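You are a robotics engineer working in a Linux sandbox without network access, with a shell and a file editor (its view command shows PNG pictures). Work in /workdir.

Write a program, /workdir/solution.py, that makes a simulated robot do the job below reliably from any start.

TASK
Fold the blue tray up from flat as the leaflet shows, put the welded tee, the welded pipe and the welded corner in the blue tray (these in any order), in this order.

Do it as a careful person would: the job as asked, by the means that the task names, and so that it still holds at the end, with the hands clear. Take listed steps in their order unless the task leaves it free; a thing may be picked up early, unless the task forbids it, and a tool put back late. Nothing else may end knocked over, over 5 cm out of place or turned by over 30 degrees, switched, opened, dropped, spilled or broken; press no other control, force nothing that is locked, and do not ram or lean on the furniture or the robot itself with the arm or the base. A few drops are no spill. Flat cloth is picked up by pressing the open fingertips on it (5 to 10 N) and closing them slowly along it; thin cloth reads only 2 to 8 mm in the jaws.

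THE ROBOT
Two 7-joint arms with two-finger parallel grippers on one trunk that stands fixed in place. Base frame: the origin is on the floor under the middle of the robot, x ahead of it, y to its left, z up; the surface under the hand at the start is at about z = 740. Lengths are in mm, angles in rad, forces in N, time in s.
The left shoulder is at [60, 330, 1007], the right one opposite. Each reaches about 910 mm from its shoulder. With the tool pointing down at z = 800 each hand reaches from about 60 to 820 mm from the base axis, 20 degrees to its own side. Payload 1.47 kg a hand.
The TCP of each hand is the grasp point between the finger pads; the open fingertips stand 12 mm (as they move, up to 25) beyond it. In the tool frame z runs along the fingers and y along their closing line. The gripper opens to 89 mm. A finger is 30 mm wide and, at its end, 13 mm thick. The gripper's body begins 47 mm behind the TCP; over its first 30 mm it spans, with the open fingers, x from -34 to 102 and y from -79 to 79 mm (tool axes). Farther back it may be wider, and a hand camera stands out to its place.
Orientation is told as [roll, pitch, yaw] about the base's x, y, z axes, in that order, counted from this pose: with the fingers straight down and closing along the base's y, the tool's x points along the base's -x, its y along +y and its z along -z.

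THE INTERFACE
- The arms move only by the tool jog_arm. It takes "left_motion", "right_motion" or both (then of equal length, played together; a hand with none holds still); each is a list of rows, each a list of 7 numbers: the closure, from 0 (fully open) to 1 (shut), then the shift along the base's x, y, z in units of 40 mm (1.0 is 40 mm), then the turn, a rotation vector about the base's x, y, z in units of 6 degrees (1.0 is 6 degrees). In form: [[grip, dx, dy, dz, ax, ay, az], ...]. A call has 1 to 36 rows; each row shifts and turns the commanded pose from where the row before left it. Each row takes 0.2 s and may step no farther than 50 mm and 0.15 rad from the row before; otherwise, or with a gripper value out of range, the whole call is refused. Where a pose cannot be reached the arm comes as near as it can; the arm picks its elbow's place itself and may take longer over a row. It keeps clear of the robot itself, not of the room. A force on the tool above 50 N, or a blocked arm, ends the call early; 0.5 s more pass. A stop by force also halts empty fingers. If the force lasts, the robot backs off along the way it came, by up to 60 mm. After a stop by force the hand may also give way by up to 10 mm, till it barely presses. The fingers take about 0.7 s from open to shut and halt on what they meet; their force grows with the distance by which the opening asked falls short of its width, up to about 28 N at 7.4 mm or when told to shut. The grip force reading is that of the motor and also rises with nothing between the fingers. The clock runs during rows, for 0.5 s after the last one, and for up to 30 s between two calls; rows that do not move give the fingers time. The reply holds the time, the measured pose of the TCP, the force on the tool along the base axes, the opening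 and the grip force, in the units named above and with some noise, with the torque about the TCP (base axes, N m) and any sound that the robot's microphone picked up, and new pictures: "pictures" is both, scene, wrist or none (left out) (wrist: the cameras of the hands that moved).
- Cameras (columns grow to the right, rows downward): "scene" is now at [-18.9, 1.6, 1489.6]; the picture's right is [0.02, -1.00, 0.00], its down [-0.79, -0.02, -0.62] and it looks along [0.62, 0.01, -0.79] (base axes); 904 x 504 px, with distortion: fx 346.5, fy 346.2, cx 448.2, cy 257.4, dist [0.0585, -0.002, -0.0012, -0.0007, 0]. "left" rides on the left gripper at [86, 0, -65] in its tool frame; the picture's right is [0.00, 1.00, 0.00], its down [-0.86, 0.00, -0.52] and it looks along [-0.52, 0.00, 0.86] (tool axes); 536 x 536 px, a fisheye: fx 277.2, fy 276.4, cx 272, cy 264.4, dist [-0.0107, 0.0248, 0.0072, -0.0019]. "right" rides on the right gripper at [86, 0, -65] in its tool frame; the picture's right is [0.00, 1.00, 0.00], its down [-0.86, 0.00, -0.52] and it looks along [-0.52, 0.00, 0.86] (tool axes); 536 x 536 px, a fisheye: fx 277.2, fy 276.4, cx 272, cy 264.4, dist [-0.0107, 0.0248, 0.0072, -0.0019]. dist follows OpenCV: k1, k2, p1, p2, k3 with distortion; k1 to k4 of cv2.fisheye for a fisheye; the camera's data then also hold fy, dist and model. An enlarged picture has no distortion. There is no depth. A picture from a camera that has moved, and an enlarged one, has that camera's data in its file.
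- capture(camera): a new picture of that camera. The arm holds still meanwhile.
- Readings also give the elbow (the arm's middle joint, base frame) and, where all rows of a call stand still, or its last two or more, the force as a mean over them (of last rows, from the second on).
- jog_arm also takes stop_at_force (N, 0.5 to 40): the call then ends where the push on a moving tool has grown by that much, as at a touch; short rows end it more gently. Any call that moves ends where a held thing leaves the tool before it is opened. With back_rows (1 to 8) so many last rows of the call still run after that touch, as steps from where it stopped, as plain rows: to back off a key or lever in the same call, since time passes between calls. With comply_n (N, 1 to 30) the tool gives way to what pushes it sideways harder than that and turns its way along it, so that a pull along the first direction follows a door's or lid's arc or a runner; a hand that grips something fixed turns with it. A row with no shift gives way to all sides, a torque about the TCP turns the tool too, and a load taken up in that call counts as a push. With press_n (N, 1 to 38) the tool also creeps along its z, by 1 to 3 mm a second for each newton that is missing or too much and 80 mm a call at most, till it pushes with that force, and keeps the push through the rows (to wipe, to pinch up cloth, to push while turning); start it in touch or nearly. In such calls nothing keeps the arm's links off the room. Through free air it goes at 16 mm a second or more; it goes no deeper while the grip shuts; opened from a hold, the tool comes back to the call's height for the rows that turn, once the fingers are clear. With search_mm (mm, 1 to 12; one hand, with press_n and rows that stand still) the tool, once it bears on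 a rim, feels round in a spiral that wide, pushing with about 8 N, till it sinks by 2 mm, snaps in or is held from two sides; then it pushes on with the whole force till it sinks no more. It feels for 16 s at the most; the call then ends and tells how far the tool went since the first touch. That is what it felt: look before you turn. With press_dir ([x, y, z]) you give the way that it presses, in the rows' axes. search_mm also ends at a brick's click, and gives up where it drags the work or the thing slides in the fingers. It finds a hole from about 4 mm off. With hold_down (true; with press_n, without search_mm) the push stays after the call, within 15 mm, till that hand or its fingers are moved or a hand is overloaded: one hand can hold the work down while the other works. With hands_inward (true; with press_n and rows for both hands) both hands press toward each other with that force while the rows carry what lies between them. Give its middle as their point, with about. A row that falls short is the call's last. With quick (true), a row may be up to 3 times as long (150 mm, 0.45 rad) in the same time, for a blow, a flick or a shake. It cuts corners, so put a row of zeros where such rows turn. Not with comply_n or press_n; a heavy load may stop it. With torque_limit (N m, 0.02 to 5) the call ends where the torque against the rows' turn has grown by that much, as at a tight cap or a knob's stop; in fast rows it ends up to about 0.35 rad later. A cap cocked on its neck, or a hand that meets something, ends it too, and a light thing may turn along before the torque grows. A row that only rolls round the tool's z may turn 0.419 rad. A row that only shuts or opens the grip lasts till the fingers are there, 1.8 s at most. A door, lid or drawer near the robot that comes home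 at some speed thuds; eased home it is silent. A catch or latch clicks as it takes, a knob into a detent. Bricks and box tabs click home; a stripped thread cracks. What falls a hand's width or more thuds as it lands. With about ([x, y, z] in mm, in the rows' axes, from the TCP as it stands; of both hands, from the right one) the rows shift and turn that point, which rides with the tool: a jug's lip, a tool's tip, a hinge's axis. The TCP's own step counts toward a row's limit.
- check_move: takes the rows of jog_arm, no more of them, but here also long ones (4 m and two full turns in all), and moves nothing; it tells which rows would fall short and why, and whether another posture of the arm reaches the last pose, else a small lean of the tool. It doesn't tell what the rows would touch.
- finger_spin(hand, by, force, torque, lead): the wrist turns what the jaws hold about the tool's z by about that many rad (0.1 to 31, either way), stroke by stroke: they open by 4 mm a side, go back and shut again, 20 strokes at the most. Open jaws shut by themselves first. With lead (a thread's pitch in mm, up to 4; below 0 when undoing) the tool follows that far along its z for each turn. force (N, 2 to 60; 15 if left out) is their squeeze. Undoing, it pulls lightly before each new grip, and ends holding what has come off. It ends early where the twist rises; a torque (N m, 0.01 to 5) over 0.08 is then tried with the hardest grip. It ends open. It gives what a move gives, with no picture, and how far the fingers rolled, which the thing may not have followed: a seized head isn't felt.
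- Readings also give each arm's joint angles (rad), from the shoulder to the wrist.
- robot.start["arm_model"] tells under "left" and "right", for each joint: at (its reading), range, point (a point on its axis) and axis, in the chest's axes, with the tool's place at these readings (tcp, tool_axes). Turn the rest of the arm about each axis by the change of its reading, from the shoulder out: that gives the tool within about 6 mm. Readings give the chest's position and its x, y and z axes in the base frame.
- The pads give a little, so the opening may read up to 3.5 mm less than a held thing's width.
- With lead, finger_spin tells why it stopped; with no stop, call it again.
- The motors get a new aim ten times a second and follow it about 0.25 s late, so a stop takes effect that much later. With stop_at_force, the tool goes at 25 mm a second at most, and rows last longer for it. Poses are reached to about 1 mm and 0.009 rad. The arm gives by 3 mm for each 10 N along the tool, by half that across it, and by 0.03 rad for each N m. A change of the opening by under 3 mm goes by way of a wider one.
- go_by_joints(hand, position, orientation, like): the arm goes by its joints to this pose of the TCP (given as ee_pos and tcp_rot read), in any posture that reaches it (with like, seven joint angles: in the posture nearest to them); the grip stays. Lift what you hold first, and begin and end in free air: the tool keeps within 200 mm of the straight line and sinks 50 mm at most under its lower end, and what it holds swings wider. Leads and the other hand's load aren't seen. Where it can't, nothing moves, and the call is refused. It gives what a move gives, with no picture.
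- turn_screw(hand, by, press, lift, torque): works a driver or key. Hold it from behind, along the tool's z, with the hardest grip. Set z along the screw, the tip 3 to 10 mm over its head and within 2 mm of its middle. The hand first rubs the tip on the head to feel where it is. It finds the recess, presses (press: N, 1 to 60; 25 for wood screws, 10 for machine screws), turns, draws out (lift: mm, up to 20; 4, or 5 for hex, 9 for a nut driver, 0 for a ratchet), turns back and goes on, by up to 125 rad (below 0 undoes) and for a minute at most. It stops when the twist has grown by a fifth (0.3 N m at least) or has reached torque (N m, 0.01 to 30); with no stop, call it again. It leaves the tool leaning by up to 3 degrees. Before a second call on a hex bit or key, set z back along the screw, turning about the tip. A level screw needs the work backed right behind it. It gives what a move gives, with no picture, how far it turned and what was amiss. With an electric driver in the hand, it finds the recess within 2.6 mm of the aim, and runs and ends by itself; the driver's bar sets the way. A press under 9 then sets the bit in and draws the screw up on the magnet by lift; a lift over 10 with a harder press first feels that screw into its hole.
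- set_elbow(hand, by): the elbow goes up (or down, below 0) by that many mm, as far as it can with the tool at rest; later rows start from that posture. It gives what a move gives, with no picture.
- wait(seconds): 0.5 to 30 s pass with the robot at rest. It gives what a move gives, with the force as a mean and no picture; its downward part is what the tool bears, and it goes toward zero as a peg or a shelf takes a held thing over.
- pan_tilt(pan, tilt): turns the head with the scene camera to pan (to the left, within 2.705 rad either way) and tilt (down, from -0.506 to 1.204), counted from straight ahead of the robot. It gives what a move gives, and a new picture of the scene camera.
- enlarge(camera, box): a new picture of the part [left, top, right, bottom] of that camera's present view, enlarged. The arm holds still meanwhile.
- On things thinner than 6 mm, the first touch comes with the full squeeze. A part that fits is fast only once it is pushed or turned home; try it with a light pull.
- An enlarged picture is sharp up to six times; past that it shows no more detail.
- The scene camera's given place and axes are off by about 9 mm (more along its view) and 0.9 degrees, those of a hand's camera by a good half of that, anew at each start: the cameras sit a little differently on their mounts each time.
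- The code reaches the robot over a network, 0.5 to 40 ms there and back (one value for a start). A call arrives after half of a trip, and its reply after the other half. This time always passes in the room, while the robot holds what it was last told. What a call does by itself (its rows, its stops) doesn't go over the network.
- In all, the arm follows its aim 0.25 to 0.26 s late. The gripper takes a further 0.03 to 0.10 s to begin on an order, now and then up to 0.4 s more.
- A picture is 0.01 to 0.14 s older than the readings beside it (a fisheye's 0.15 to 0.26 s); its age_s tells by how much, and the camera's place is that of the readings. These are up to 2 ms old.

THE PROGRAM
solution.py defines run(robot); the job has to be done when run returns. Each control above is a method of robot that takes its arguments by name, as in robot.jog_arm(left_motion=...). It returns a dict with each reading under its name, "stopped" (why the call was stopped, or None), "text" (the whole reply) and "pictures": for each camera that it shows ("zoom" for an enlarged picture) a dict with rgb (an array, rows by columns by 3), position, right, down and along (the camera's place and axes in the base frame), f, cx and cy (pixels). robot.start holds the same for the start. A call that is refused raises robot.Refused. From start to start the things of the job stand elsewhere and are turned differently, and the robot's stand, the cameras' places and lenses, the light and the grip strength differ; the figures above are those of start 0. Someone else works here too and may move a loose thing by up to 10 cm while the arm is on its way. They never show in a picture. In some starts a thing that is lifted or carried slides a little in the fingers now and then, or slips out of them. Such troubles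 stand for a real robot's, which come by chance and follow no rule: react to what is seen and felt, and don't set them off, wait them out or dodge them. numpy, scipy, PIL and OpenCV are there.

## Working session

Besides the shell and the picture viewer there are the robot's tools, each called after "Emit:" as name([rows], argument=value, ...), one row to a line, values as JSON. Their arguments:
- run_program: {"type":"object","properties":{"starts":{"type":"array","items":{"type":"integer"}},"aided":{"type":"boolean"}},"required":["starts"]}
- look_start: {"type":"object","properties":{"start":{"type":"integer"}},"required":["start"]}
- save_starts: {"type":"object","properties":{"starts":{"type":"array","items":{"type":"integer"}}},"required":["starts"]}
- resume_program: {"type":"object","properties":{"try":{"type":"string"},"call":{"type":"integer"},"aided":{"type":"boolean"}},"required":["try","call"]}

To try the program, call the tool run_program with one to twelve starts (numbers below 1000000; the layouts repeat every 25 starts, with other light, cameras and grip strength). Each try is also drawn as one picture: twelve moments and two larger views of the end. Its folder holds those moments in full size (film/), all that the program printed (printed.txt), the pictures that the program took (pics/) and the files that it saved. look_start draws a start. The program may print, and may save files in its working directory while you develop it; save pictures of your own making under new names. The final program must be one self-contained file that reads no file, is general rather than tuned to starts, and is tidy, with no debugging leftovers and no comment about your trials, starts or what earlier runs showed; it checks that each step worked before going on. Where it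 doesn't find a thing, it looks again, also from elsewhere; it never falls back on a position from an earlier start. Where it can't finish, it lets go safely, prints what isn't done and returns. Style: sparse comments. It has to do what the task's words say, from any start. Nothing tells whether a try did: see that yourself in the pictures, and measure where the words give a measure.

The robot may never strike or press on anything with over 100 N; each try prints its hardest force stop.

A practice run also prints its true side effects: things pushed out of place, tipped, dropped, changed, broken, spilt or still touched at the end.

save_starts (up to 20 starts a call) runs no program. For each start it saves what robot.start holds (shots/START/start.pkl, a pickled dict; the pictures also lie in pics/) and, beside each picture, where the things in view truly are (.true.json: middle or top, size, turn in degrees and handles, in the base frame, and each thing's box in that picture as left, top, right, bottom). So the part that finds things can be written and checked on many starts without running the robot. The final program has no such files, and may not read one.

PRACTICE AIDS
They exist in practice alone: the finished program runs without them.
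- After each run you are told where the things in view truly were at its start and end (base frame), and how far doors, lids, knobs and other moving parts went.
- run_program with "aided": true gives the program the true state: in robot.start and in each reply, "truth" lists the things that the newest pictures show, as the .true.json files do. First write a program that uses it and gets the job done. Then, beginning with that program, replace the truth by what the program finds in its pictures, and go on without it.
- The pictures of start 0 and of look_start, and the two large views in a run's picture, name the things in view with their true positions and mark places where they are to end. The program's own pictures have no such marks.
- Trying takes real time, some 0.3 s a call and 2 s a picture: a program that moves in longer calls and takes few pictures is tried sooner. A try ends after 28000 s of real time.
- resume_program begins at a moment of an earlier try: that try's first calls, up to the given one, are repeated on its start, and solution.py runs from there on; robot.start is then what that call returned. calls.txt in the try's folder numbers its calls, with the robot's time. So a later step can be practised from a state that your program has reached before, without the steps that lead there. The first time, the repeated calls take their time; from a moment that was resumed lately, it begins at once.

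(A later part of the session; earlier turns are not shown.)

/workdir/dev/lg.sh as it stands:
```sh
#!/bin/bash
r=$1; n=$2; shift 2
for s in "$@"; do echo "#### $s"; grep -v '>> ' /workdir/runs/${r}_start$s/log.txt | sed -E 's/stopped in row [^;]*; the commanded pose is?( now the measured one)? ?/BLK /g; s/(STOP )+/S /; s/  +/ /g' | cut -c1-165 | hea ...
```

View /tmp/lay.png

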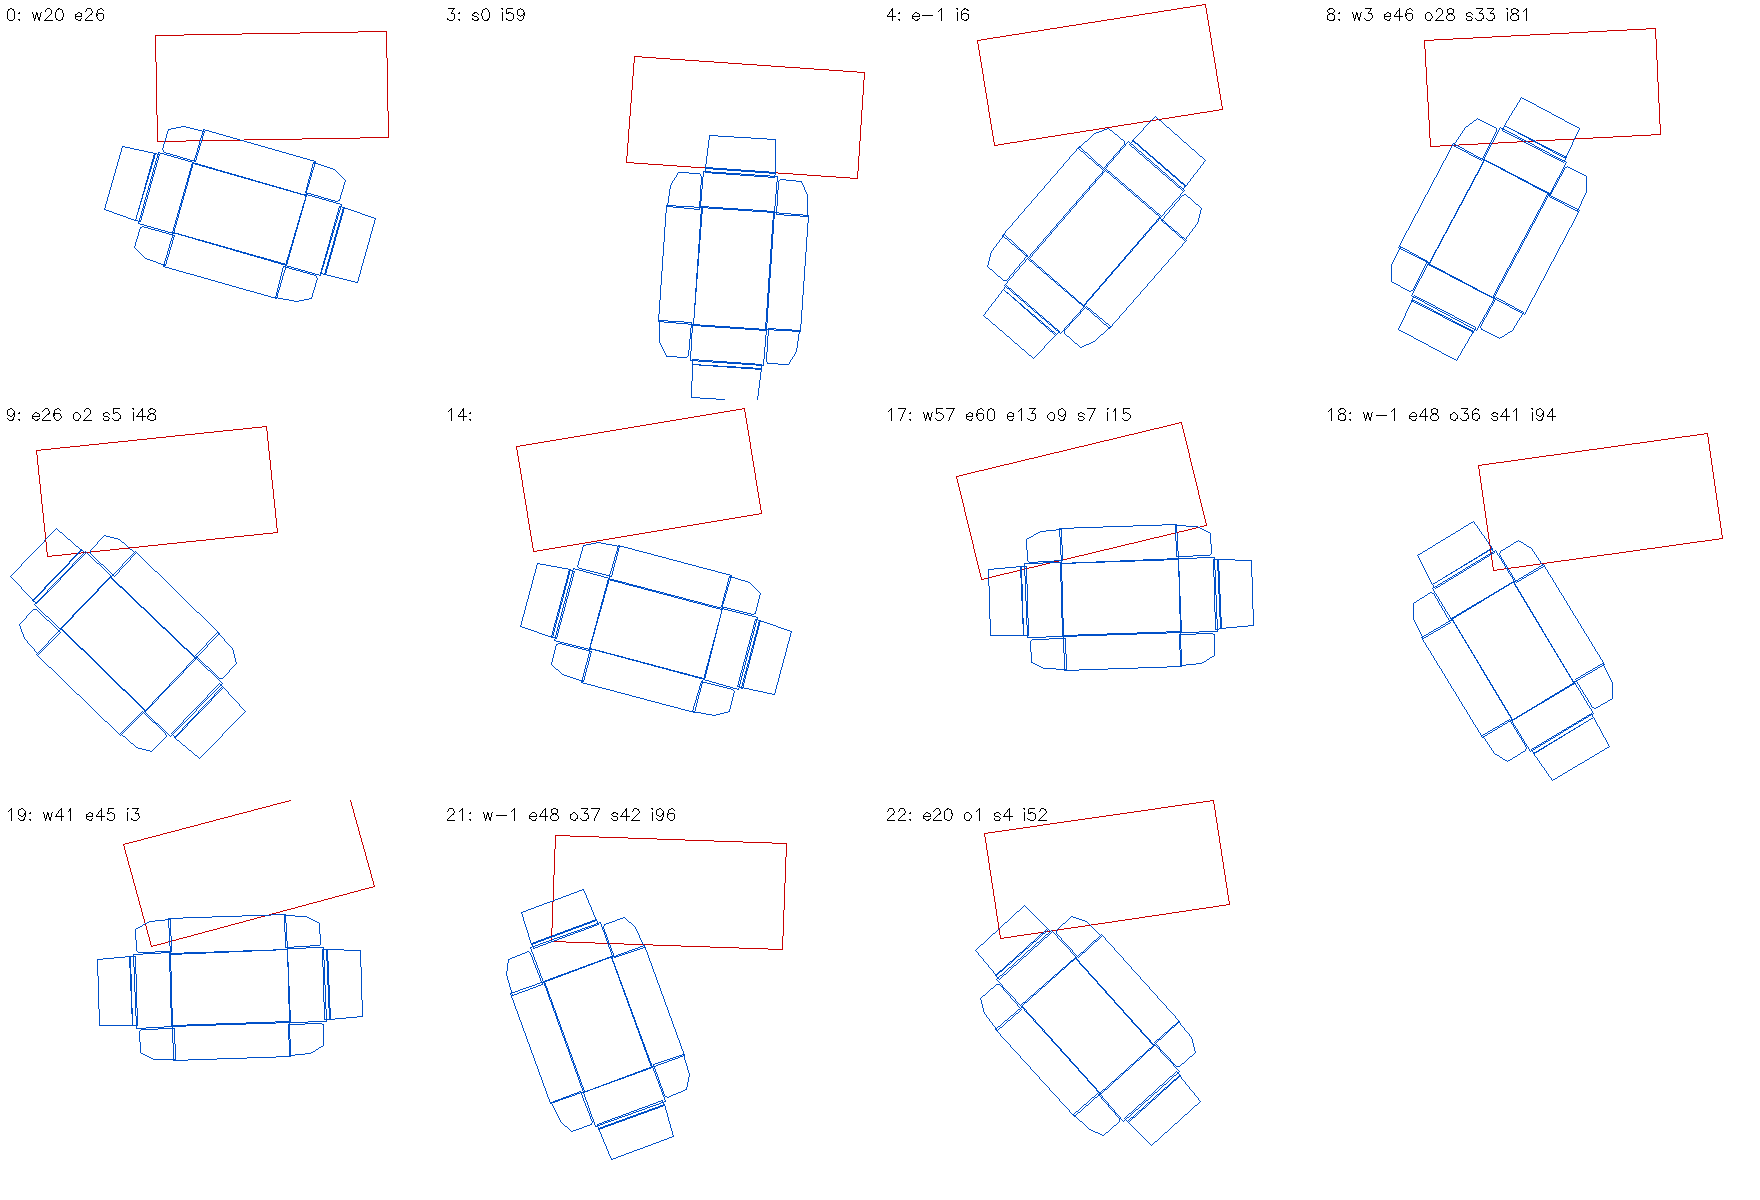

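```bash
cd /workdir; ls -d runs/08[7-9]* runs/09*; dev/lg.sh 089 40 0; dev/lg.sh 090 44 18
```

```text
runs/087_start0
runs/087_start22
runs/087_start4
runs/087_start9
runs/088_start0
runs/088_start22
runs/088_start8
runs/088_start9
runs/089_start0
runs/089_start22
runs/089_start8
runs/089_start9
runs/090_start18
runs/090_start19
runs/090_start22
runs/090_start9
runs/091_start19
runs/091_start22
runs/091_start8
runs/091_start9
runs/092_start21
runs/092_start22
runs/092_start3
runs/092_start9
runs/093_start21
runs/093_start22
runs/093_start4
runs/093_start8
#### 0
== 11 t=13 T 614 -26 -15 ear=-21 L 750 -85 0 w:16@107 e:20@157 | true T 618 -36 -16
19 t=41 s0.7 H [-87 -55 2] [ 5 0 20] dy15 F [-17 131 8] [-1 1 0] e12 d-0 T 619 -35 -16 L 755 -97 0 w:18@110 e:23@162
47 t=162 s1.0 H [-100 -64 1] [21 1 40] dy17 F [-16 134 6] [-16 4 5] e25 d-6 T 603 -37 -19 L 748 -104 1 w:14@114 e:22@160
== 79 t=222 T 592 -20 -20 ear=-29 L 736 -92 0 w:14@115 e:19@156 | true T 597 -32 -21
93 t=258 s1.0 H [-85 -61 1] [15 -3 40] dy21 F [-23 147 8] [0 0 0] e-10 d2 T 597 -31 -21 L 742 -106 0 w:14@117 e:23@162
121 t=367 s1.0 H [-92 -67 0] [23 1 38] dy22 F [-14 151 8] [-23 4 6] e13 d-0 T 578 -28 -22 L 731 -106 1 w:9@123 e:19@162
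 S 127 (right hand): passed its limit at 50 N 
 S 129 in row 3 (right hand): passed its limit at 50 N 
 S 130 in row 3 (right hand): passed its limit at 50 N 
 S 131 in row 3 (right hand): passed its limit at 50 N 
== 151 t=432 T 549 95 -21 wall=-15 wall=-15 outer=-11 inner=12 L 644 31 -14 w:32@23 e:31@160 e:4@-86 | true T 506 138 -25
 > 156 left hand out of reach, approached as far as the arm can: row 11 (row 11: the arm would meet the other arm; short by 4.0 mm and 0.0 rad)
165 t=467 s1.0 H [ 9 -24 1] [17 3 41] dy17 F [-16 11 9] [-1 -1 1] e-15 d-2 T 474 161 -32 L 645 42 -15
 S 168 in row 2 (left hand): passed its limit at 50 N 
 S 175 in row 2 (left hand): passed its limit at 50 N 
 S 182 in row 2 (left hand): passed its limit at 50 N 
== 202 t=512 T 452 161 -34 L 646 43 -14 | true T 453 161 -35
#### 18
== 10 t=8 T 549 54 -59 ear=-38 L 722 -116 7 e:35@160 o:34@201 s:39@207 i:48@208 | true T 551 49 -59
24 t=36 s0.7 H [-1 2 2] [18 4 9] dy0 F [ -6 138 15] [-16 1 9] e16 T 556 49 -60 
48 t=170 s1.0 H [-6 2 0] [31 0 18] dy-0 F [ -8 136 13] [-28 0 16] e20 T 554 47 -61 
64 t=301 s1.0 H [-7 2 0] [32 1 20] dy1 F [ -8 136 13] [-31 -2 17] e20 T 553 46 -62 
80 t=421 s1.0 H [-8 2 0] [32 1 20] dy0 F [ -9 136 12] [-29 -1 15] e19 T 552 46 -62 
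98 t=547 s1.0 H [-7 6 0] [29 -1 20] dy7 F [ -9 136 12] [-30 0 18] e2 T 552 48 -62 
120 t=673 s1.0 H [-16 26 0] [16 -4 26] dy21 F [ -6 138 12] [-27 1 16] e-1 T 554 53 -62 
139 t=698 s1.0 H [-56 82 0] [15 -5 23] dy24 F [-11 150 12] [-16 0 8] e-17 T 559 57 -61 L 725 -127 5 w:0@123 e:48@170 o:36@204 s:33@210 end slack 7 run 91/110 edge 6
 > 153 right hand out of reach, approached as far as the arm can: row 7 (row 7: joint 2, 7 at its end (1 is at the shoulder); short by 8.0 mm and 0.017 rad)
== 160 t=721 T 560 69 -63 L 722 -120 4 e:49@169 o:37@204 s:37@209 | true T 562 65 -63
188 t=804 s1.0 H [-7 2 0] [29 0 21] dy0 F [ -8 138 13] [-26 1 12] e14 T 566 68 -64 
204 t=924 s1.0 H [-6 3 0] [30 -1 20] dy1 F [ -9 136 13] [-30 -1 13] e20 T 562 71 -63 
220 t=1045 s1.0 H [-9 2 0] [33 0 18] dy0 F [-10 136 10] [-30 -1 13] e15 T 560 71 -62 
236 t=1165 s1.0 H [-9 2 0] [31 -1 19] dy0 F [-10 136 10] [-30 -1 13] e18 T 556 73 -61 
272 t=1289 s1.0 H [-8 2 0] [33 0 20] dy1 F [ 21 144 9] [-29 -3 9] e27 T 513 92 -56 L 716 -130 14 w:0@180 e:44@200 
290 t=1411 s1.0 H [-9 2 0] [31 -1 19] dy1 F [ 23 146 13] [-29 -2 13] e27 T 507 96 -54 L 726 -130 18 w:2@194 e:37@206 
308 t=1538 s1.0 H [-10 2 0] [32 0 22] dy0 F [ 20 145 14] [-32 -2 16] e31 T 502 100 -52 L 734 -128 20 w:1@204 e:10@209 
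326 t=1660 s1.0 H [-9 3 -1] [32 0 20] dy1 F [ 20 146 14] [-33 -1 17] e33 T 502 101 -53 L 739 -128 22 w:2@206 e:12@209 
326 t=1660 s1.0 H [-9 3 -1] [32 0 20] dy1 F [ 20 146 14] [-33 -1 17] e33 T 502 101 -53 L 739 -128 22 w:2@206 e:12@209 end slack 1 run 63/110 edge 47
== 347 t=1685 T 529 115 -50 L 763 -105 20 e:14@208 | true T 529 113 -50
375 t=1755 s1.0 H [-8 2 -1] [33 -8 18] dy1 F [ -5 148 18] [-36 8 27] e23 T 536 119 -53 L 770 -110 21 w:1@205 e:14@208 
411 t=1876 s1.0 H [-10 2 0] [ 37 -13 16] dy1 F [ -6 150 17] [-35 9 28] e29 T 537 129 -55 L 777 -105 23 w:1@208 e:9@209 
S 456 t=1998 s1.0 H [ 2 -4 2] [ 4 -4 16] dy1 F [-33 138 15] [0 0 1] e7 T 507 153 -59 L 797 -89 20 
462 t=2006 s1.0 H [-8 2 0] [ 5 -4 15] dy-0 F [-33 138 15] [0 0 0] e6 T 485 157 -58 L 797 -89 20 end slack 47 run 49/110 edge 25
== 483 t=2031 T 485 159 -58 L 799 -86 20 | true T 485 158 -58
```

```bash
cd /workdir; diff dev/d_free_089.py dev/d_free_090.py; cat src/z_dbg.py; cat src/x_job.py
```

```text
51,53c51,53
<     def corrected(self, shift, force):
<         """The way to an aim that shifts the edge and changes the force on it."""
<         step = 0.8 * (shift - self.arms.give(self.hand, force))
---
>     def corrected(self, force):
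>         """The way to an aim that changes the force on the edge by so much."""
>         step = -0.8 * self.arms.give(self.hand, force)
87,89c87,89
<     def post(self, line, drift=0, gap=15, height=8):
<         """Where the holding hand stands against the leaflet's foot for a pull along that line."""
<         return self.leaflet.at(-gap, np.clip(line - drift + np.clip(self.pinch + drift - line, -15, 15), -140, 140) + drift, height)
---
>     def post(self, gap=0, height=14):
>         """Where the holding hand stands at the leaflet's foot."""
>         return self.leaflet.at(-gap, np.clip(self.pinch, -140, 140), height)
95,96c95
<             self.line = self.leaflet.local(self.spot)[1]
<             first = nearer_hand(400 * out - self.post(self.line))
---
>             first = nearer_hand(400 * out - self.post())
101c100
<                         and arms.reaches(self.fence.hand, *self.way_in(), self.fence.pose(self.post(self.line)))):
---
>                         and arms.reaches(self.fence.hand, *self.way_in(), self.fence.pose(self.post(-10)))):
107,108c106
<         return [(vec(540, 330 * side, 960), rz(100 * side) @ DOWN, 0),
<                 *(self.fence.pose(self.post(self.line, 0, 40, z)) for z in (150, 14))]
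---
>         return [(vec(540, 330 * side, 960), rz(100 * side) @ DOWN, 0), *(self.fence.pose(self.post(30, z)) for z in (150, 16))]
115d112
<         before = self.tray
117d113
<         self.leaflet = self.leaflet.shifted((*(self.tray.centre - before.centre)[:2], 0))
134a131,133
>         back = self.leaflet.rot[:, 0] * np.clip(self.leaflet.local(self.home.at(0, self.pinch, 0))[0], 0, 30)
>         self.leaflet, self.tray, self.spot = self.leaflet.shifted(back), self.tray.shifted(back), self.spot + back
>         arms.move(self.fence.hand, self.fence.pose(self.post()), step=8)
146c145
<                    for d, force, pull in ((-7, 0, 0), (-7, 7, 0), (4, 9, 8))]
---
>                    for d, force, pull in ((-7, 0, 0), (-7, 7, 0), (2, 9, 3))]
150,151c149,150
<         """Pulls square to the leaflet, with the hands in line, and steers it toward where it stood at first."""
<         arms, hook, fence = self.arms, self.hook, self.fence
---
>         """Pulls as square to the leaflet as a line between the holding fingers allows, while the blank swings round."""
>         arms, hook, fence, axes = self.arms, self.hook, self.fence, self.leaflet.rot
153,160c152,156
<         began, first_yaw, strength = arms.state['clock'], hook.yaw, 0.5
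<         lever = self.leaflet.at(0, self.pinch, 0) - start
<         room, self.line = 90 if self.slotted else self.room(self.spot), self.leaflet.local(start)[1]
<         while (arms.state['clock'] < began + ROUND and abs(hook.yaw - first_yaw) < 20 and norm(hook.where() - taut) < 40
<                and (start - hook.where()) @ self.leaflet.rot[:, 0] < room and self.table.margin(hook.where()) > 10):
<             pull, _, press = hook.force() @ self.leaflet.rot
<             drift = self.leaflet.local(hook.where() + rz(hook.yaw - first_yaw) @ lever)[1] - self.pinch
<             if -fence.force() @ self.leaflet.rot[:, 0] > 12 * strength:
---
>         began, strength, room = arms.state['clock'], 0.5, 110 if self.slotted else self.room(self.spot)
>         while (arms.state['clock'] < began + ROUND and norm(hook.where() - taut) < 40
>                and (start - hook.where()) @ axes[:, 0] < room and self.table.margin(hook.where()) > 10):
>             (pull, lateral, press), held = hook.force() @ axes, max(0, -fence.force() @ axes[:, 0])
>             if held > 10 * strength:
162,171c158,168
<                 self.line -= np.clip(0.5 * drift, -4, 4)
<                 homeward = np.clip(self.home.pose() - self.leaflet.pose(), (-2, -3, -0.7), (2, 3, 0.7))
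<                 self.leaflet = self.leaflet.shifted(homeward)
<             more = np.clip(strength * (PULL if self.slotted else 25) - pull, -12, 12)
<             load = 7 + 0.4 * (pull + more) if self.slotted else min(35, 22 + pull + more)
<             shift, change = vec(0, self.line - self.leaflet.local(hook.where())[1], 0), vec(more, 0, load - press)
<             fence.yaw, hook.yaw = self.leaflet.yaw, hook.yaw + np.clip(hook.twist() / 500, -2, 2)
<             calm = self.bear(1 if norm(change) > 5 else 12, {
<                 fence.hand: [fence.pose(self.post(self.line, drift))],
<                 hook.hand: hook.corrected(self.leaflet.rot @ shift, self.leaflet.rot @ change)})
---
>             pull_to = pull + np.clip(strength * (PULL if self.slotted else 25) - pull, -12, 12)
>             press_to = 7 + 0.4 * pull_to if self.slotted else min(35, 22 + pull_to)
>             span, across, _ = (self.post() - hook.where()) @ axes
>             lateral_to = pull_to * (across - np.clip(across, -25, 25)) / span
>             if abs(self.leaflet.local(hook.where())[1] - self.pinch) < 25:
>                 lateral_to = np.clip(lateral, -3, 3)
>             change = vec(pull_to - pull, np.clip(lateral_to - lateral, -6, 6), press_to - press)
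>             hook.yaw += np.clip(hook.twist() / 500, -2, 2)
>             calm = self.bear(1 if norm(change) > 5 else 5 if norm(change) > 2.5 else 15, {
>                 fence.hand: [fence.pose(self.post() - arms.give(fence.hand, axes @ vec(-0.6, 0, 0.55) * held))],
>                 hook.hand: hook.corrected(axes @ change)})
173c170,171
<             WATCH_TUG(self, strength, drift)
---
>             WATCH_TUG(self, strength)
>         WATCH_TUG(self, strength, 'end slack %.0f run %.0f/%d edge %.0f' % (norm(hook.where() - taut), (start - hook.where()) @ axes[:, 0], room, self.table.margin(hook.where())))
178c176
<             self.bear(0.5, {edge.hand: edge.corrected(np.zeros(3), UP * 2 - edge.force()) for edge in (hook, fence)})
---
>             self.bear(0.5, {edge.hand: edge.corrected(UP * 2 - edge.force()) for edge in (hook, fence)})


import pickle as _pk, time as _time
np.set_printoptions(precision=1, suppress=True, linewidth=200)
TRUTH = {}
_LOG = open('log.txt', 'w', buffering=1); _print = print
def print(*a, **k): _print(*a, **k, file=_LOG)
RECORD = []
_init = Arms.__init__
def _init2(self, robot):
    _init(self, robot)
    if 'arm_model' not in self.state: self.state['arm_model'] = _ARM
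    _note(robot.start)
Arms.__init__ = _init2
def _note(r):
    for t in r.get('truth', []) or []: TRUTH[t['name'].replace('blue tray ', '')] = t
_call = Arms.call
def _call2(self, control, **a):
    r = _call(self, control, **a); _note(r); self.n = getattr(self, 'n', 0) + 1
    if r.get('stopped') and 'as much as was asked' not in r['stopped'] and 'left the tool' not in r['stopped']: print('STOP' if 'passed its limit' in r['stopped'] else r['stopped'][:100], end=' ')
    if 'left_ee_pos' in r:
        for l in r['text'].split('\n'):
            if l and not l.startswith(('left_', 'right_', 'clock', 'chest', 'head', 'left joints', 'right joints', 'stopped', 'stops so far')): print('  >', self.n, l[:200])
    return r
Arms.call = _call2
def record(tag, arms, pics):
    pics = {k: {**v, 'rgb': cv2.imencode('.png', v['rgb'])[1]} for k, v in pics.items()}
    _pk.dump(dict(tag=tag, n=arms.n, pics=pics, truth=dict(TRUTH), state={k: v for k, v in arms.state.items() if k not in ('pictures', 'truth')}), open('rec.pkl', 'ab'))
_BOXES=[((-29,29),(-50,50),(-100,-47)),((-38,38),(-50,50),(-215,-100)),((-8,8),(-81,81),(-100,-36)),((68,104),(-16,16),(-104,-60)),((25,70),(-6,6),(-130,-90)),((-67,-30),(-22,22),(-145,-95)),((-15,15),(-14,14),(-47,24.5))]
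_B=np.array(_BOXES,float)
_P=np.vstack([np.array(np.meshgrid(*[np.linspace(a,b,max(2,int((b-a)/12)+1)) for a,b in bx])).reshape(3,-1).T for bx in _BOXES])
def _gap(a,b):
    X=((_P@a[1].T+a[0])-b[0])@b[1]
    d=np.maximum(np.maximum(_B[None,:,:,0]-X[:,None],X[:,None]-_B[None,:,:,1]),0)
    return np.linalg.norm(d,axis=2).min()
_both=Arms.both
def _both2(s,ways,step=40,swing=.14,**kw):
    p={h:list(s.aim[h]) for h in HANDS}; m={h:s.rows(h,w,step,swing)[0] for h,w in ways.items()}; worst=1e9
    for i in range(max(len(v) for v in m.values())):
        for h,v in m.items():
            if i<len(v): p[h]=[p[h][0]+40*np.array(v[i][1:4]),turn(np.radians(6*np.array(v[i][4:])))@p[h][1]]
        if np.linalg.norm(p['left'][0]-p['right'][0])<330: worst=min(worst,_gap(p['left'],p['right']))
    if worst<12: print('   !! hand gap %.0f at'%worst,getattr(s,'n',0))
    if worst<3: raise RuntimeError('hands would meet')
    return _both(s,ways,step,swing,**kw)
Arms.both=_both2
_ARM={'left': {'at': [0.68644, -0.26372, -0.24016, 1.9998, -0.06301, 1.39853, -2.67629], 'range': [[-3.05433, 3.05433], [-2.02458, 2.05949], [-3.05433, 3.05433], [-0.05236, 3.15905], [-3.05433, 3.05433], [-1.65806, 3.10669], [-3.05433, 3.05433]], 'point': [[60.0, 330.0, 0.0], [60.0, 330.0, 0.0], [0.9, 378.4, 282.9], [46.9, 356.8, 296.2], [362.6, 204.0, 313.6], [362.6, 204.0, 313.6], [430.5, 169.9, 216.6]], 'axis': [[0.0, 0.0, -1.0], [0.6337, 0.7736, 0.0], [0.2016, -0.1651, -0.9654], [0.4379, 0.8969, -0.062], [-0.8806, 0.4418, 0.1715], [0.4484, 0.8938, 0.0], [0.0, -0.0001, 1.0]], 'slides': [False, False, False, False, False, False, False], 'tcp': [430.5, 169.9, 66.8], 'tool_axes': [[-1.0, -0.0004, 0.0], [-0.0004, 1.0, 0.0001], [0.0, 0.0001, -1.0]]}, 'right': {'at': [1.4872, -0.42883, -0.88855, 2.05792, -0.3365, 1.37427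, -2.4281], 'range': [[-3.05433, 3.05433], [-2.02458, 2.05949], [-3.05433, 3.05433], [-0.05236, 3.15905], [-3.05433, 3.05433], [-1.65806, 3.10669], [-3.05433, 3.05433]], 'point': [[60.0, -330.0, 0.0], [60.0, -330.0, 0.0], [49.8, -451.4, 266.5], [92.9, -424.8, 280.2], [374.5, -215.1, 285.6], [374.5, -215.1, 285.6], [432.2, -165.4, 188.7]], 'axis': [[0.0, 0.0, 1.0], [-0.9965, 0.0835, 0.0], [-0.0347, -0.4144, 0.9094], [-0.5693, 0.7561, 0.3228], [0.7421, 0.6416, -0.194], [-0.6542, 0.7563, -0.0012], [0.0017, -0.0001, -1.0]], 'slides': [False, False, False, False, False, False, False], 'tcp': [432.4, -165.4, 38.9], 'tool_axes': [[-1.0, 0.0003, -0.0017], [0.0003, 1.0, -0.0001], [0.0017, -0.0001, -1.0]]}}

_zoom = Eyes.zoom
def _zoom2(s, cam, pts, grain=2.0):
    v = _zoom(s, cam, pts, grain); s.arms.state['errors'] = dict(s.errors); record('zoom', s.arms, {cam: v.picture}); return v
Eyes.zoom = _zoom2
def sp(p): return '%s/%s(%.0f %.0f %.0f)' % (p.name, p.roll, *p.centre[:2], p.yaw)
def _wrap(cls, name, after):
    f = getattr(cls, name)
    def g(s, *a, **k):
        r = f(s, *a, **k); after(s, r, *a); return r
    g.__name__ = name; setattr(cls, name, g)
_wrap(Job, 'look', lambda s, r: print(s.arms.n, show(s.tray), ('| ' + show(true_tray())) if TRUTH else ''))
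_wrap(Job, 'survey', lambda s, r: print('   parts', *[sp(p) for p in s.parts], 'front', s.table.front(40), 'leaflet %.0f %.0f %.1f' % (*s.table.leaflet.centre[:2], s.table.leaflet.yaw) if s.table.leaflet else None))
_wrap(Job, 'check_inside', lambda s, r: print('   inside', *[sp(p) for p in s.inside]))
_att = Job.attempt
def _att2(s, step, *a):
    print('>>', s.arms.n, step.__name__, *[sp(x) if isinstance(x, Part) else x for x in a if isinstance(x, (str, int, Part, list))]); return _att(s, step, *a)
Job.attempt = _att2
_pick = pick
def pick(arms, hand, g):
    print('   pick', hand, sp(g.part), 'yaw %.0f lean %.0f w %.0f' % (g.yaw, g.lean, g.width)); _pick(arms, hand, g); print('   width', arms.width(hand))
_bring = bring
def bring(arms, hand, g, goal, floor):
    print('   to', sp(goal)); _bring(arms, hand, g, goal, floor)
_run = run
def run(robot):
    import traceback, sys
    try: (MAIN or _run)(robot)
    except Exception: print(*traceback.format_exc().split('\n')[-8:], sep='\n')
    _print(open('log.txt').read()[-200:].split('\n')[-2])
MAIN = None
def resumed(robot, err, tray=None):
    s = robot.start
    r = robot.jog_arm(pictures='both', **{h + '_motion': [[closure(s[h + '_gripper_width']), 0, 0, 0, 0, 0, 0]] for h in HANDS})
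    s.update(r); job = Job(robot)
    job.eyes.errors.update({k: np.array(v) for k, v in err.items()})
    if tray:
        x, y, yaw, *b = tray
        keys = [('wall', 1), ('wall', -1), ('ear', 1, 1), ('ear', -1, 1), ('ear', 1, -1), ('ear', -1, -1)] + [(n, e) for e in SIGNS for n in ('outer', 'strip', 'inner')]
        job.tray = Tray(x, y, yaw).bent(dict(zip(keys, b)))
    return job
SNAPS = []
def snap(job, pts, cams=('scene',), margin=60):
    for c in cams: SNAPS.append(job.eyes.around(c, pts, margin).picture['rgb'])
def sheet(cols=4, w=400, name='sheet.png'):
    ims = [cv2.resize(i, (w, w * 3 // 4), interpolation=cv2.INTER_AREA) for i in SNAPS]
    ims += [ims[0] * 0] * (-len(ims) % cols)
    cv2.imwrite(name, np.vstack([np.hstack(ims[k:k + cols]) for k in range(0, len(ims), cols)])[..., ::-1])
WATCH = []; WHOLE = True
_mv = Arms.move
def _mv2(s, h, *way, **kw):
    if not WATCH or h != WATCH[0]: return _mv(s, h, *way, **kw)
    r = True
    for w in ([way] if WHOLE else [[x] for x in way]):
        r = _mv(s, h, *w, **kw)
        if w[0] is STILL[0] or s.pose(h)[0][2] > 860: continue
        s.call('capture', camera='scene'); e = SIDE[h]
        if TRUTH:
            b = true_tray()
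            print('   ', s.n, len(SNAPS), 'p', s.pose(h)[0] - (0, 0, 740), s.force(h), 'w', s.width(h), '%.0f %.0f %.0f |' % (b.bend['outer', e], b.bend['strip', e], b.flap(e)), ' '.join('%.0f' % b.bend[k] for k in (('ear', 1, e), ('ear', -1, e), ('wall', 1), ('wall', -1))), '| %d %d %d' % (*b.centre[:2], b.yaw))
        if len(WATCH) > 1: WATCH[1]()
    return r
Arms.move = _mv2
_TR = open('trace.txt', 'w', buffering=1)
_call3 = Arms.call
def _call4(s, control, **a):
    r = _call3(s, control, **a)
    if control != 'enlarge' and 'left_ee_pos' in r:
        _print(s.n, control[:4], *['%s %s %s w%.1f' % (h[0], s.pose(h)[0] - (0, 0, 740), s.force(h), s.width(h)) for h in HANDS], '|', *[np.round(s.state[h + '_joint angles'], 1) for h in HANDS], file=_TR)
    return r
Arms.call = _call4
JOB = []
_ji = Job.__init__
def _ji2(s, r): _ji(s, r); JOB.append(s)
Job.__init__ = _ji2
def shot(tag, pts, margin=60):
    for c in ('scene',): cv2.imwrite('shot_%d_%s.png' % (JOB[0].arms.n, tag), JOB[0].eyes.around(c, pts, margin).picture['rgb'][..., ::-1])
```

```bash
cd /workdir; dev/lg.sh 090 26 19; dev/lg.sh 091 10 19; dev/lg.sh 090 24 9; dev/lg.sh 092 12 3 21
```

```text
#### 19
== 11 t=12 T 659 -18 1 L 789 -79 15 w:41@113 e:45@192 | true T 665 -17 2
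20 t=40 s0.7 H [ -96 -100 2] [ 5 -1 20] dy14 F [-11 116 15] [-2 1 2] e10 T 670 -15 1 L 800 -78 15 w:42@114 e:46@192 
56 t=162 s1.0 H [-106 -100 1] [22 -5 36] dy19 F [-10 121 14] [-10 0 6] e19 T 665 -16 0 L 803 -82 17 w:42@126 e:48@193 
89 t=273 s1.0 H [-122 -99 0] [25 0 41] dy33 F [-12 126 13] [-9 1 6] e30 T 662 -16 -1 L 807 -84 18 w:40@134 e:47@194 end slack 6 run 32/30 edge 171
== 109 t=297 T 658 -19 0 L 806 -89 18 w:39@138 e:47@196 | true T 662 -16 -1
132 t=367 s1.0 H [-93 -95 2] [22 -2 37] dy21 F [-11 137 14] [-10 0 5] e23 T 667 -12 -2 L 815 -84 19 w:43@138 e:51@195 
166 t=490 s1.0 H [-104 -93 1] [22 -4 37] dy30 F [-11 140 13] [-14 1 5] e24 T 663 -13 -3 L 819 -86 21 w:42@144 e:53@195 
190 t=562 s1.0 H [-113 -90 1] [21 -4 35] dy39 F [-11 143 12] [-17 -2 7] e23 T 661 -14 -3 L 821 -88 22 w:41@148 e:52@196 end slack 1 run 31/30 edge 178
== 211 t=587 T 659 -16 -3 L 823 -95 21 w:39@152 e:50@198 | true T 663 -10 -4
234 t=644 s1.0 H [-89 -86 1] [23 -4 37] dy28 F [-13 132 14] [-8 0 3] e18 T 668 -7 -5 L 830 -85 22 w:42@149 e:54@196 
266 t=765 s1.0 H [-98 -83 1] [21 -5 35] dy38 F [-13 137 13] [-14 -1 6] e17 T 663 -9 -6 L 834 -87 24 w:41@153 e:55@196 
301 t=878 s1.0 H [-113 -75 0] [24 1 41] dy53 F [-12 140 12] [-19 2 12] e24 T 662 -7 -7 L 835 -90 24 w:41@156 e:56@197 end slack 3 run 37/35 edge 178
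== 322 t=902 T 657 -15 -6 L 834 -101 24 w:40@161 e:55@199 | true T 661 -8 -7
#### 19
== 11 t=12 T 659 -18 1 L 789 -79 15 w:41@112 e:45@192 | true T 665 -17 2
49 t=80 s1.0 H [-135 -68 -1] [22 -2 37] dy15 F [-12 151 12] [-4 1 1] e6 r-4 T 669 -12 0 L 800 -79 15 w:43@118 e:48@193 end slack 30 run 27/26 edge 166
== 69 t=103 T 661 -12 0 L 791 -78 14 w:41@116 e:46@193 | true T 668 -12 0
105 t=167 s1.0 H [-137 -73 -1] [24 -4 38] dy16 F [-13 146 12] [-5 1 2] e-12 r-4 T 665 -6 -2 L 795 -78 13 w:42@121 e:47@194 end slack 31 run 27/26 edge 161
== 126 t=191 T 659 -6 -2 L 788 -78 12 w:42@119 e:46@194 | true T 666 -5 -2
166 t=260 s1.0 H [-134 -72 -1] [23 -5 36] dy16 F [-11 149 15] [-7 0 6] e19 r-4 T 663 -4 -3 L 793 -79 13 w:44@123 e:49@194 end slack 29 run 28/26 edge 162
== 186 t=284 T 655 -4 -2 L 786 -79 12 w:41@124 e:46@195 | true T 662 -3 -3
220 t=343 s1.0 H [-134 -74 -1] [23 -3 36] dy16 F [-13 147 14] [-5 1 4] e9 r-4 T 662 1 -4 L 793 -77 12 w:42@126 e:47@195 end slack 30 run 26/26 edge 162
== 240 t=367 T 656 0 -4 L 787 -79 12 w:43@127 e:48@195 | true T 662 2 -4
BLK 281 t=436 s1.0 H [-135 -71 0] [24 0 38] dy17 F [-12 148 15] [-3 -1 4] e15 r-3 T 660 3 -5 L 792 -78 12 w:43@129 e:49@195 end slack 31 run 28/26 edge 160
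#### 9
== 11 t=16 T 562 163 -44 ear=-17 L 750 97 5 e:15@94 i:38@192 | true T 564 167 -44
25 t=44 s0.7 H [0 2 1] [10 6 10] dy0 F [ -2 137 16] [-6 -2 4] e-5 T 576 167 -45 
54 t=82 s1.0 H [-68 67 -23] [ 4 3 11] dy5 F [ -1 137 14] [-7 1 7] e-37 T 578 164 -45 end slack 42 run 96/110 edge 43
== 74 t=103 T 582 160 -44 ear=-21 L 760 95 1 e:18@93 i:35@193 | true T 584 164 -43
102 t=148 s1.0 H [-8 2 1] [32 13 19] dy1 F [ -6 131 15] [-22 -7 14] e-25 T 590 155 -45 
130 t=277 s1.0 H [-8 2 1] [29 12 21] dy1 F [ -8 124 15] [-26 -12 15] e-15 T 585 149 -47 
164 t=403 s1.0 H [-8 2 2] [30 13 22] dy1 F [ -8 122 15] [-25 -13 14] e-13 T 572 139 -52 
194 t=528 s1.0 H [-8 3 2] [31 13 20] dy1 F [ -8 122 15] [-29 -11 17] e-10 T 565 132 -55 
214 t=660 s1.0 H [-8 2 1] [30 14 20] dy1 F [ -8 122 15] [-27 -12 15] e-8 T 557 129 -57 
226 t=707 s1.0 H [-36 51 -21] [ 2 -2 20] dy1 F [ 0 140 13] [-2 1 3] e-34 T 563 131 -56 end slack 48 run 114/110 edge 49
== 247 t=730 T 568 145 -56 L 770 71 0 i:31@164 | true T 569 148 -56
275 t=776 s1.0 H [9 7 1] [29 6 22] dy9 F [ -6 132 11] [-22 -7 9] e2 T 572 153 -62 
313 t=897 s1.0 H [11 19 0] [31 7 21] dy32 F [ -8 126 10] [-27 -11 11] e-6 T 561 151 -66 
339 t=972 s1.0 H [-11 80 1] [16 -1 24] dy42 F [-11 153 11] [-24 -9 9] e-11 T 559 152 -68 L 784 47 4 i:28@171 end slack 8 run 111/110 edge 19
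 > 353 right hand out of reach, approached as far as the arm can: row 7 (row 7: joint 2, 7 at its end (1 is at the shoulder); short by 25.0 mm and 0.0 rad)
== 360 t=996 T 563 154 -68 outer=7 inner=-23 L 784 47 2 i:25@171 | true T 562 156 -68
#### 3
== 11 t=15 T 521 -136 -93 outer=7 inner=-24 L 701 -152 -4 i:53@3 | true T 519 -134 86
31 t=70 s0.7 H [-3 2 1] [10 1 16] dy-0 F [ 78 -2 147] [-2 0 1] e33 r0 T 518 -133 86 strip=11 L 699 -147 -4 i:52@2 P [422 -99 741] (2, [740.0, 1011.0]) 
46 t=99 s1.0 H [-4 2 0] [25 2 26] dy-1 F [ 79 -1 150] [-13 0 13] e-2 r1 T 511 -133 86 strip=9 L 695 -147 -4 i:51@2 P [ 415 -101 740] (4, [740.0, 1017.0]) 
52 t=127 s1.0 H [-5 2 0] [27 3 24] dy-1 F [ 79 -1 152] [-17 -2 16] e1 r2 T 508 -134 86 strip=8 L 694 -147 -4 i:49@0 P [ 412 -103 740] (4, [740.0, 1019.0]) 
56 t=160 s1.0 H [-3 2 0] [27 3 22] dy-2 F [ 80 -1 152] [-18 0 19] e-0 r2 T 506 -135 87 strip=8 L 693 -149 -3 i:48@4 P [ 411 -104 740] (5, [740.0, 1020.0]) 
60 t=192 s1.0 H [-4 2 1] [28 3 23] dy-2 F [ 79 -1 153] [-20 -1 20] e1 r2 T 505 -135 87 strip=7 L 693 -149 -3 i:48@4 P [ 409 -105 741] (5, [740.0, 1022.0]) 
65 t=225 s1.0 H [-3 2 1] [26 3 23] dy-2 F [ 79 -1 154] [-21 -1 22] e1 r2 T 503 -136 87 strip=6 L 693 -149 -3 i:46@3 P [ 408 -106 741] (6, [740.0, 1024.0]) 
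69 t=258 s1.0 H [-3 2 1] [27 2 23] dy-2 F [ 80 -1 155] [-22 -1 23] e0 r2 T 502 -136 87 strip=6 L 692 -149 -3 i:46@3 P [ 406 -106 741] (6, [740.0, 1025.0]) 
73 t=290 s1.0 H [-4 2 0] [27 2 23] dy-2 F [ 80 -1 155] [-24 -1 27] e0 r2 T 501 -136 87 L 692 -149 -3 i:45@3 P [ 406 -106 740] (7, [740.0, 1026.0]) 
79 t=329 s1.0 H [-4 3 1] [27 1 22] dy-2 F [ 80 -1 156] [-25 -1 26] e-1 r2 T 501 -136 87 L 692 -149 -3 i:45@3 P [ 405 -106 741] (7, [740.0, 1026.0]) 
80 t=329 s1.0 H [-4 3 1] [27 1 22] dy-2 F [ 80 -1 156] [-25 -1 26] e-1 r2 T 501 -136 87 L 692 -149 -3 i:45@3 P [ 405 -106 741] (7, [740.0, 1026.0]) end slack 1 run 1
== 102 t=352 T 500 -138 -93 outer=9 inner=-25 L 683 -151 -3 i:51@3 | true T 499 -136 87 strip=11
#### 21
== 10 t=9 T 595 106 -69 ear=-39 strip=13 inner=54 L 740 -20 -1 e:36@85 o:37@164 s:42@170 i:65@174 | true T 600 113 -70
30 t=62 s0.7 H [0 2 0] [ 7 2 15] dy-0 F [ 78 138 147] [-2 0 0] e10 r0 T 592 113 -69 strip=61 L 737 -11 -1 e:50@87 o:38@163 s:39@169 i:65@173 P [493 89 740] (1, [740.
47 t=89 s1.0 H [-6 2 0] [25 2 23] dy2 F [ 79 144 149] [-11 -1 9] e24 r-1 T 579 108 -72 strip=64 L 742 -23 2 e:33@86 o:26@163 s:27@174 i:53@170 P [476 94 740] (2, [74
59 t=115 s1.0 H [-9 1 -1] [24 1 26] dy1 F [ 83 157 148] [-12 -4 8] e11 r-2 T 566 99 -77 outer=-7 strip=62 L 766 -49 12 e:4@97 o:9@166 s:12@168 i:47@169 P [462 97 739
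S 72 t=140 s1.0 H [ -5 56 -10] [ 0 0 11] dy-2 F [ 69 152 145] [ 1 0 -1] e0 r-1 T 584 121 -76 strip=33 L 772 -32 8 e:12@106 o:13@169 s:18@172 i:64@174 P [428 99 730] 
S 75 t=144 s1.0 H [ -5 61 -12] [-1 -4 19] dy-3 F [ 72 144 147] [0 0 1] e13 r-2 T 579 124 -75 strip=33 L 764 -26 7 e:15@106 o:14@169 s:19@172 i:65@174 P [418 98 728] 
== 97 t=168 T 584 121 -76 ear=-9 outer=-9 strip=10 inner=53 L 769 -38 9 e:16@109 o:19@171 s:26@173 i:60@175 | true T 591 119 -77 strip=32
```

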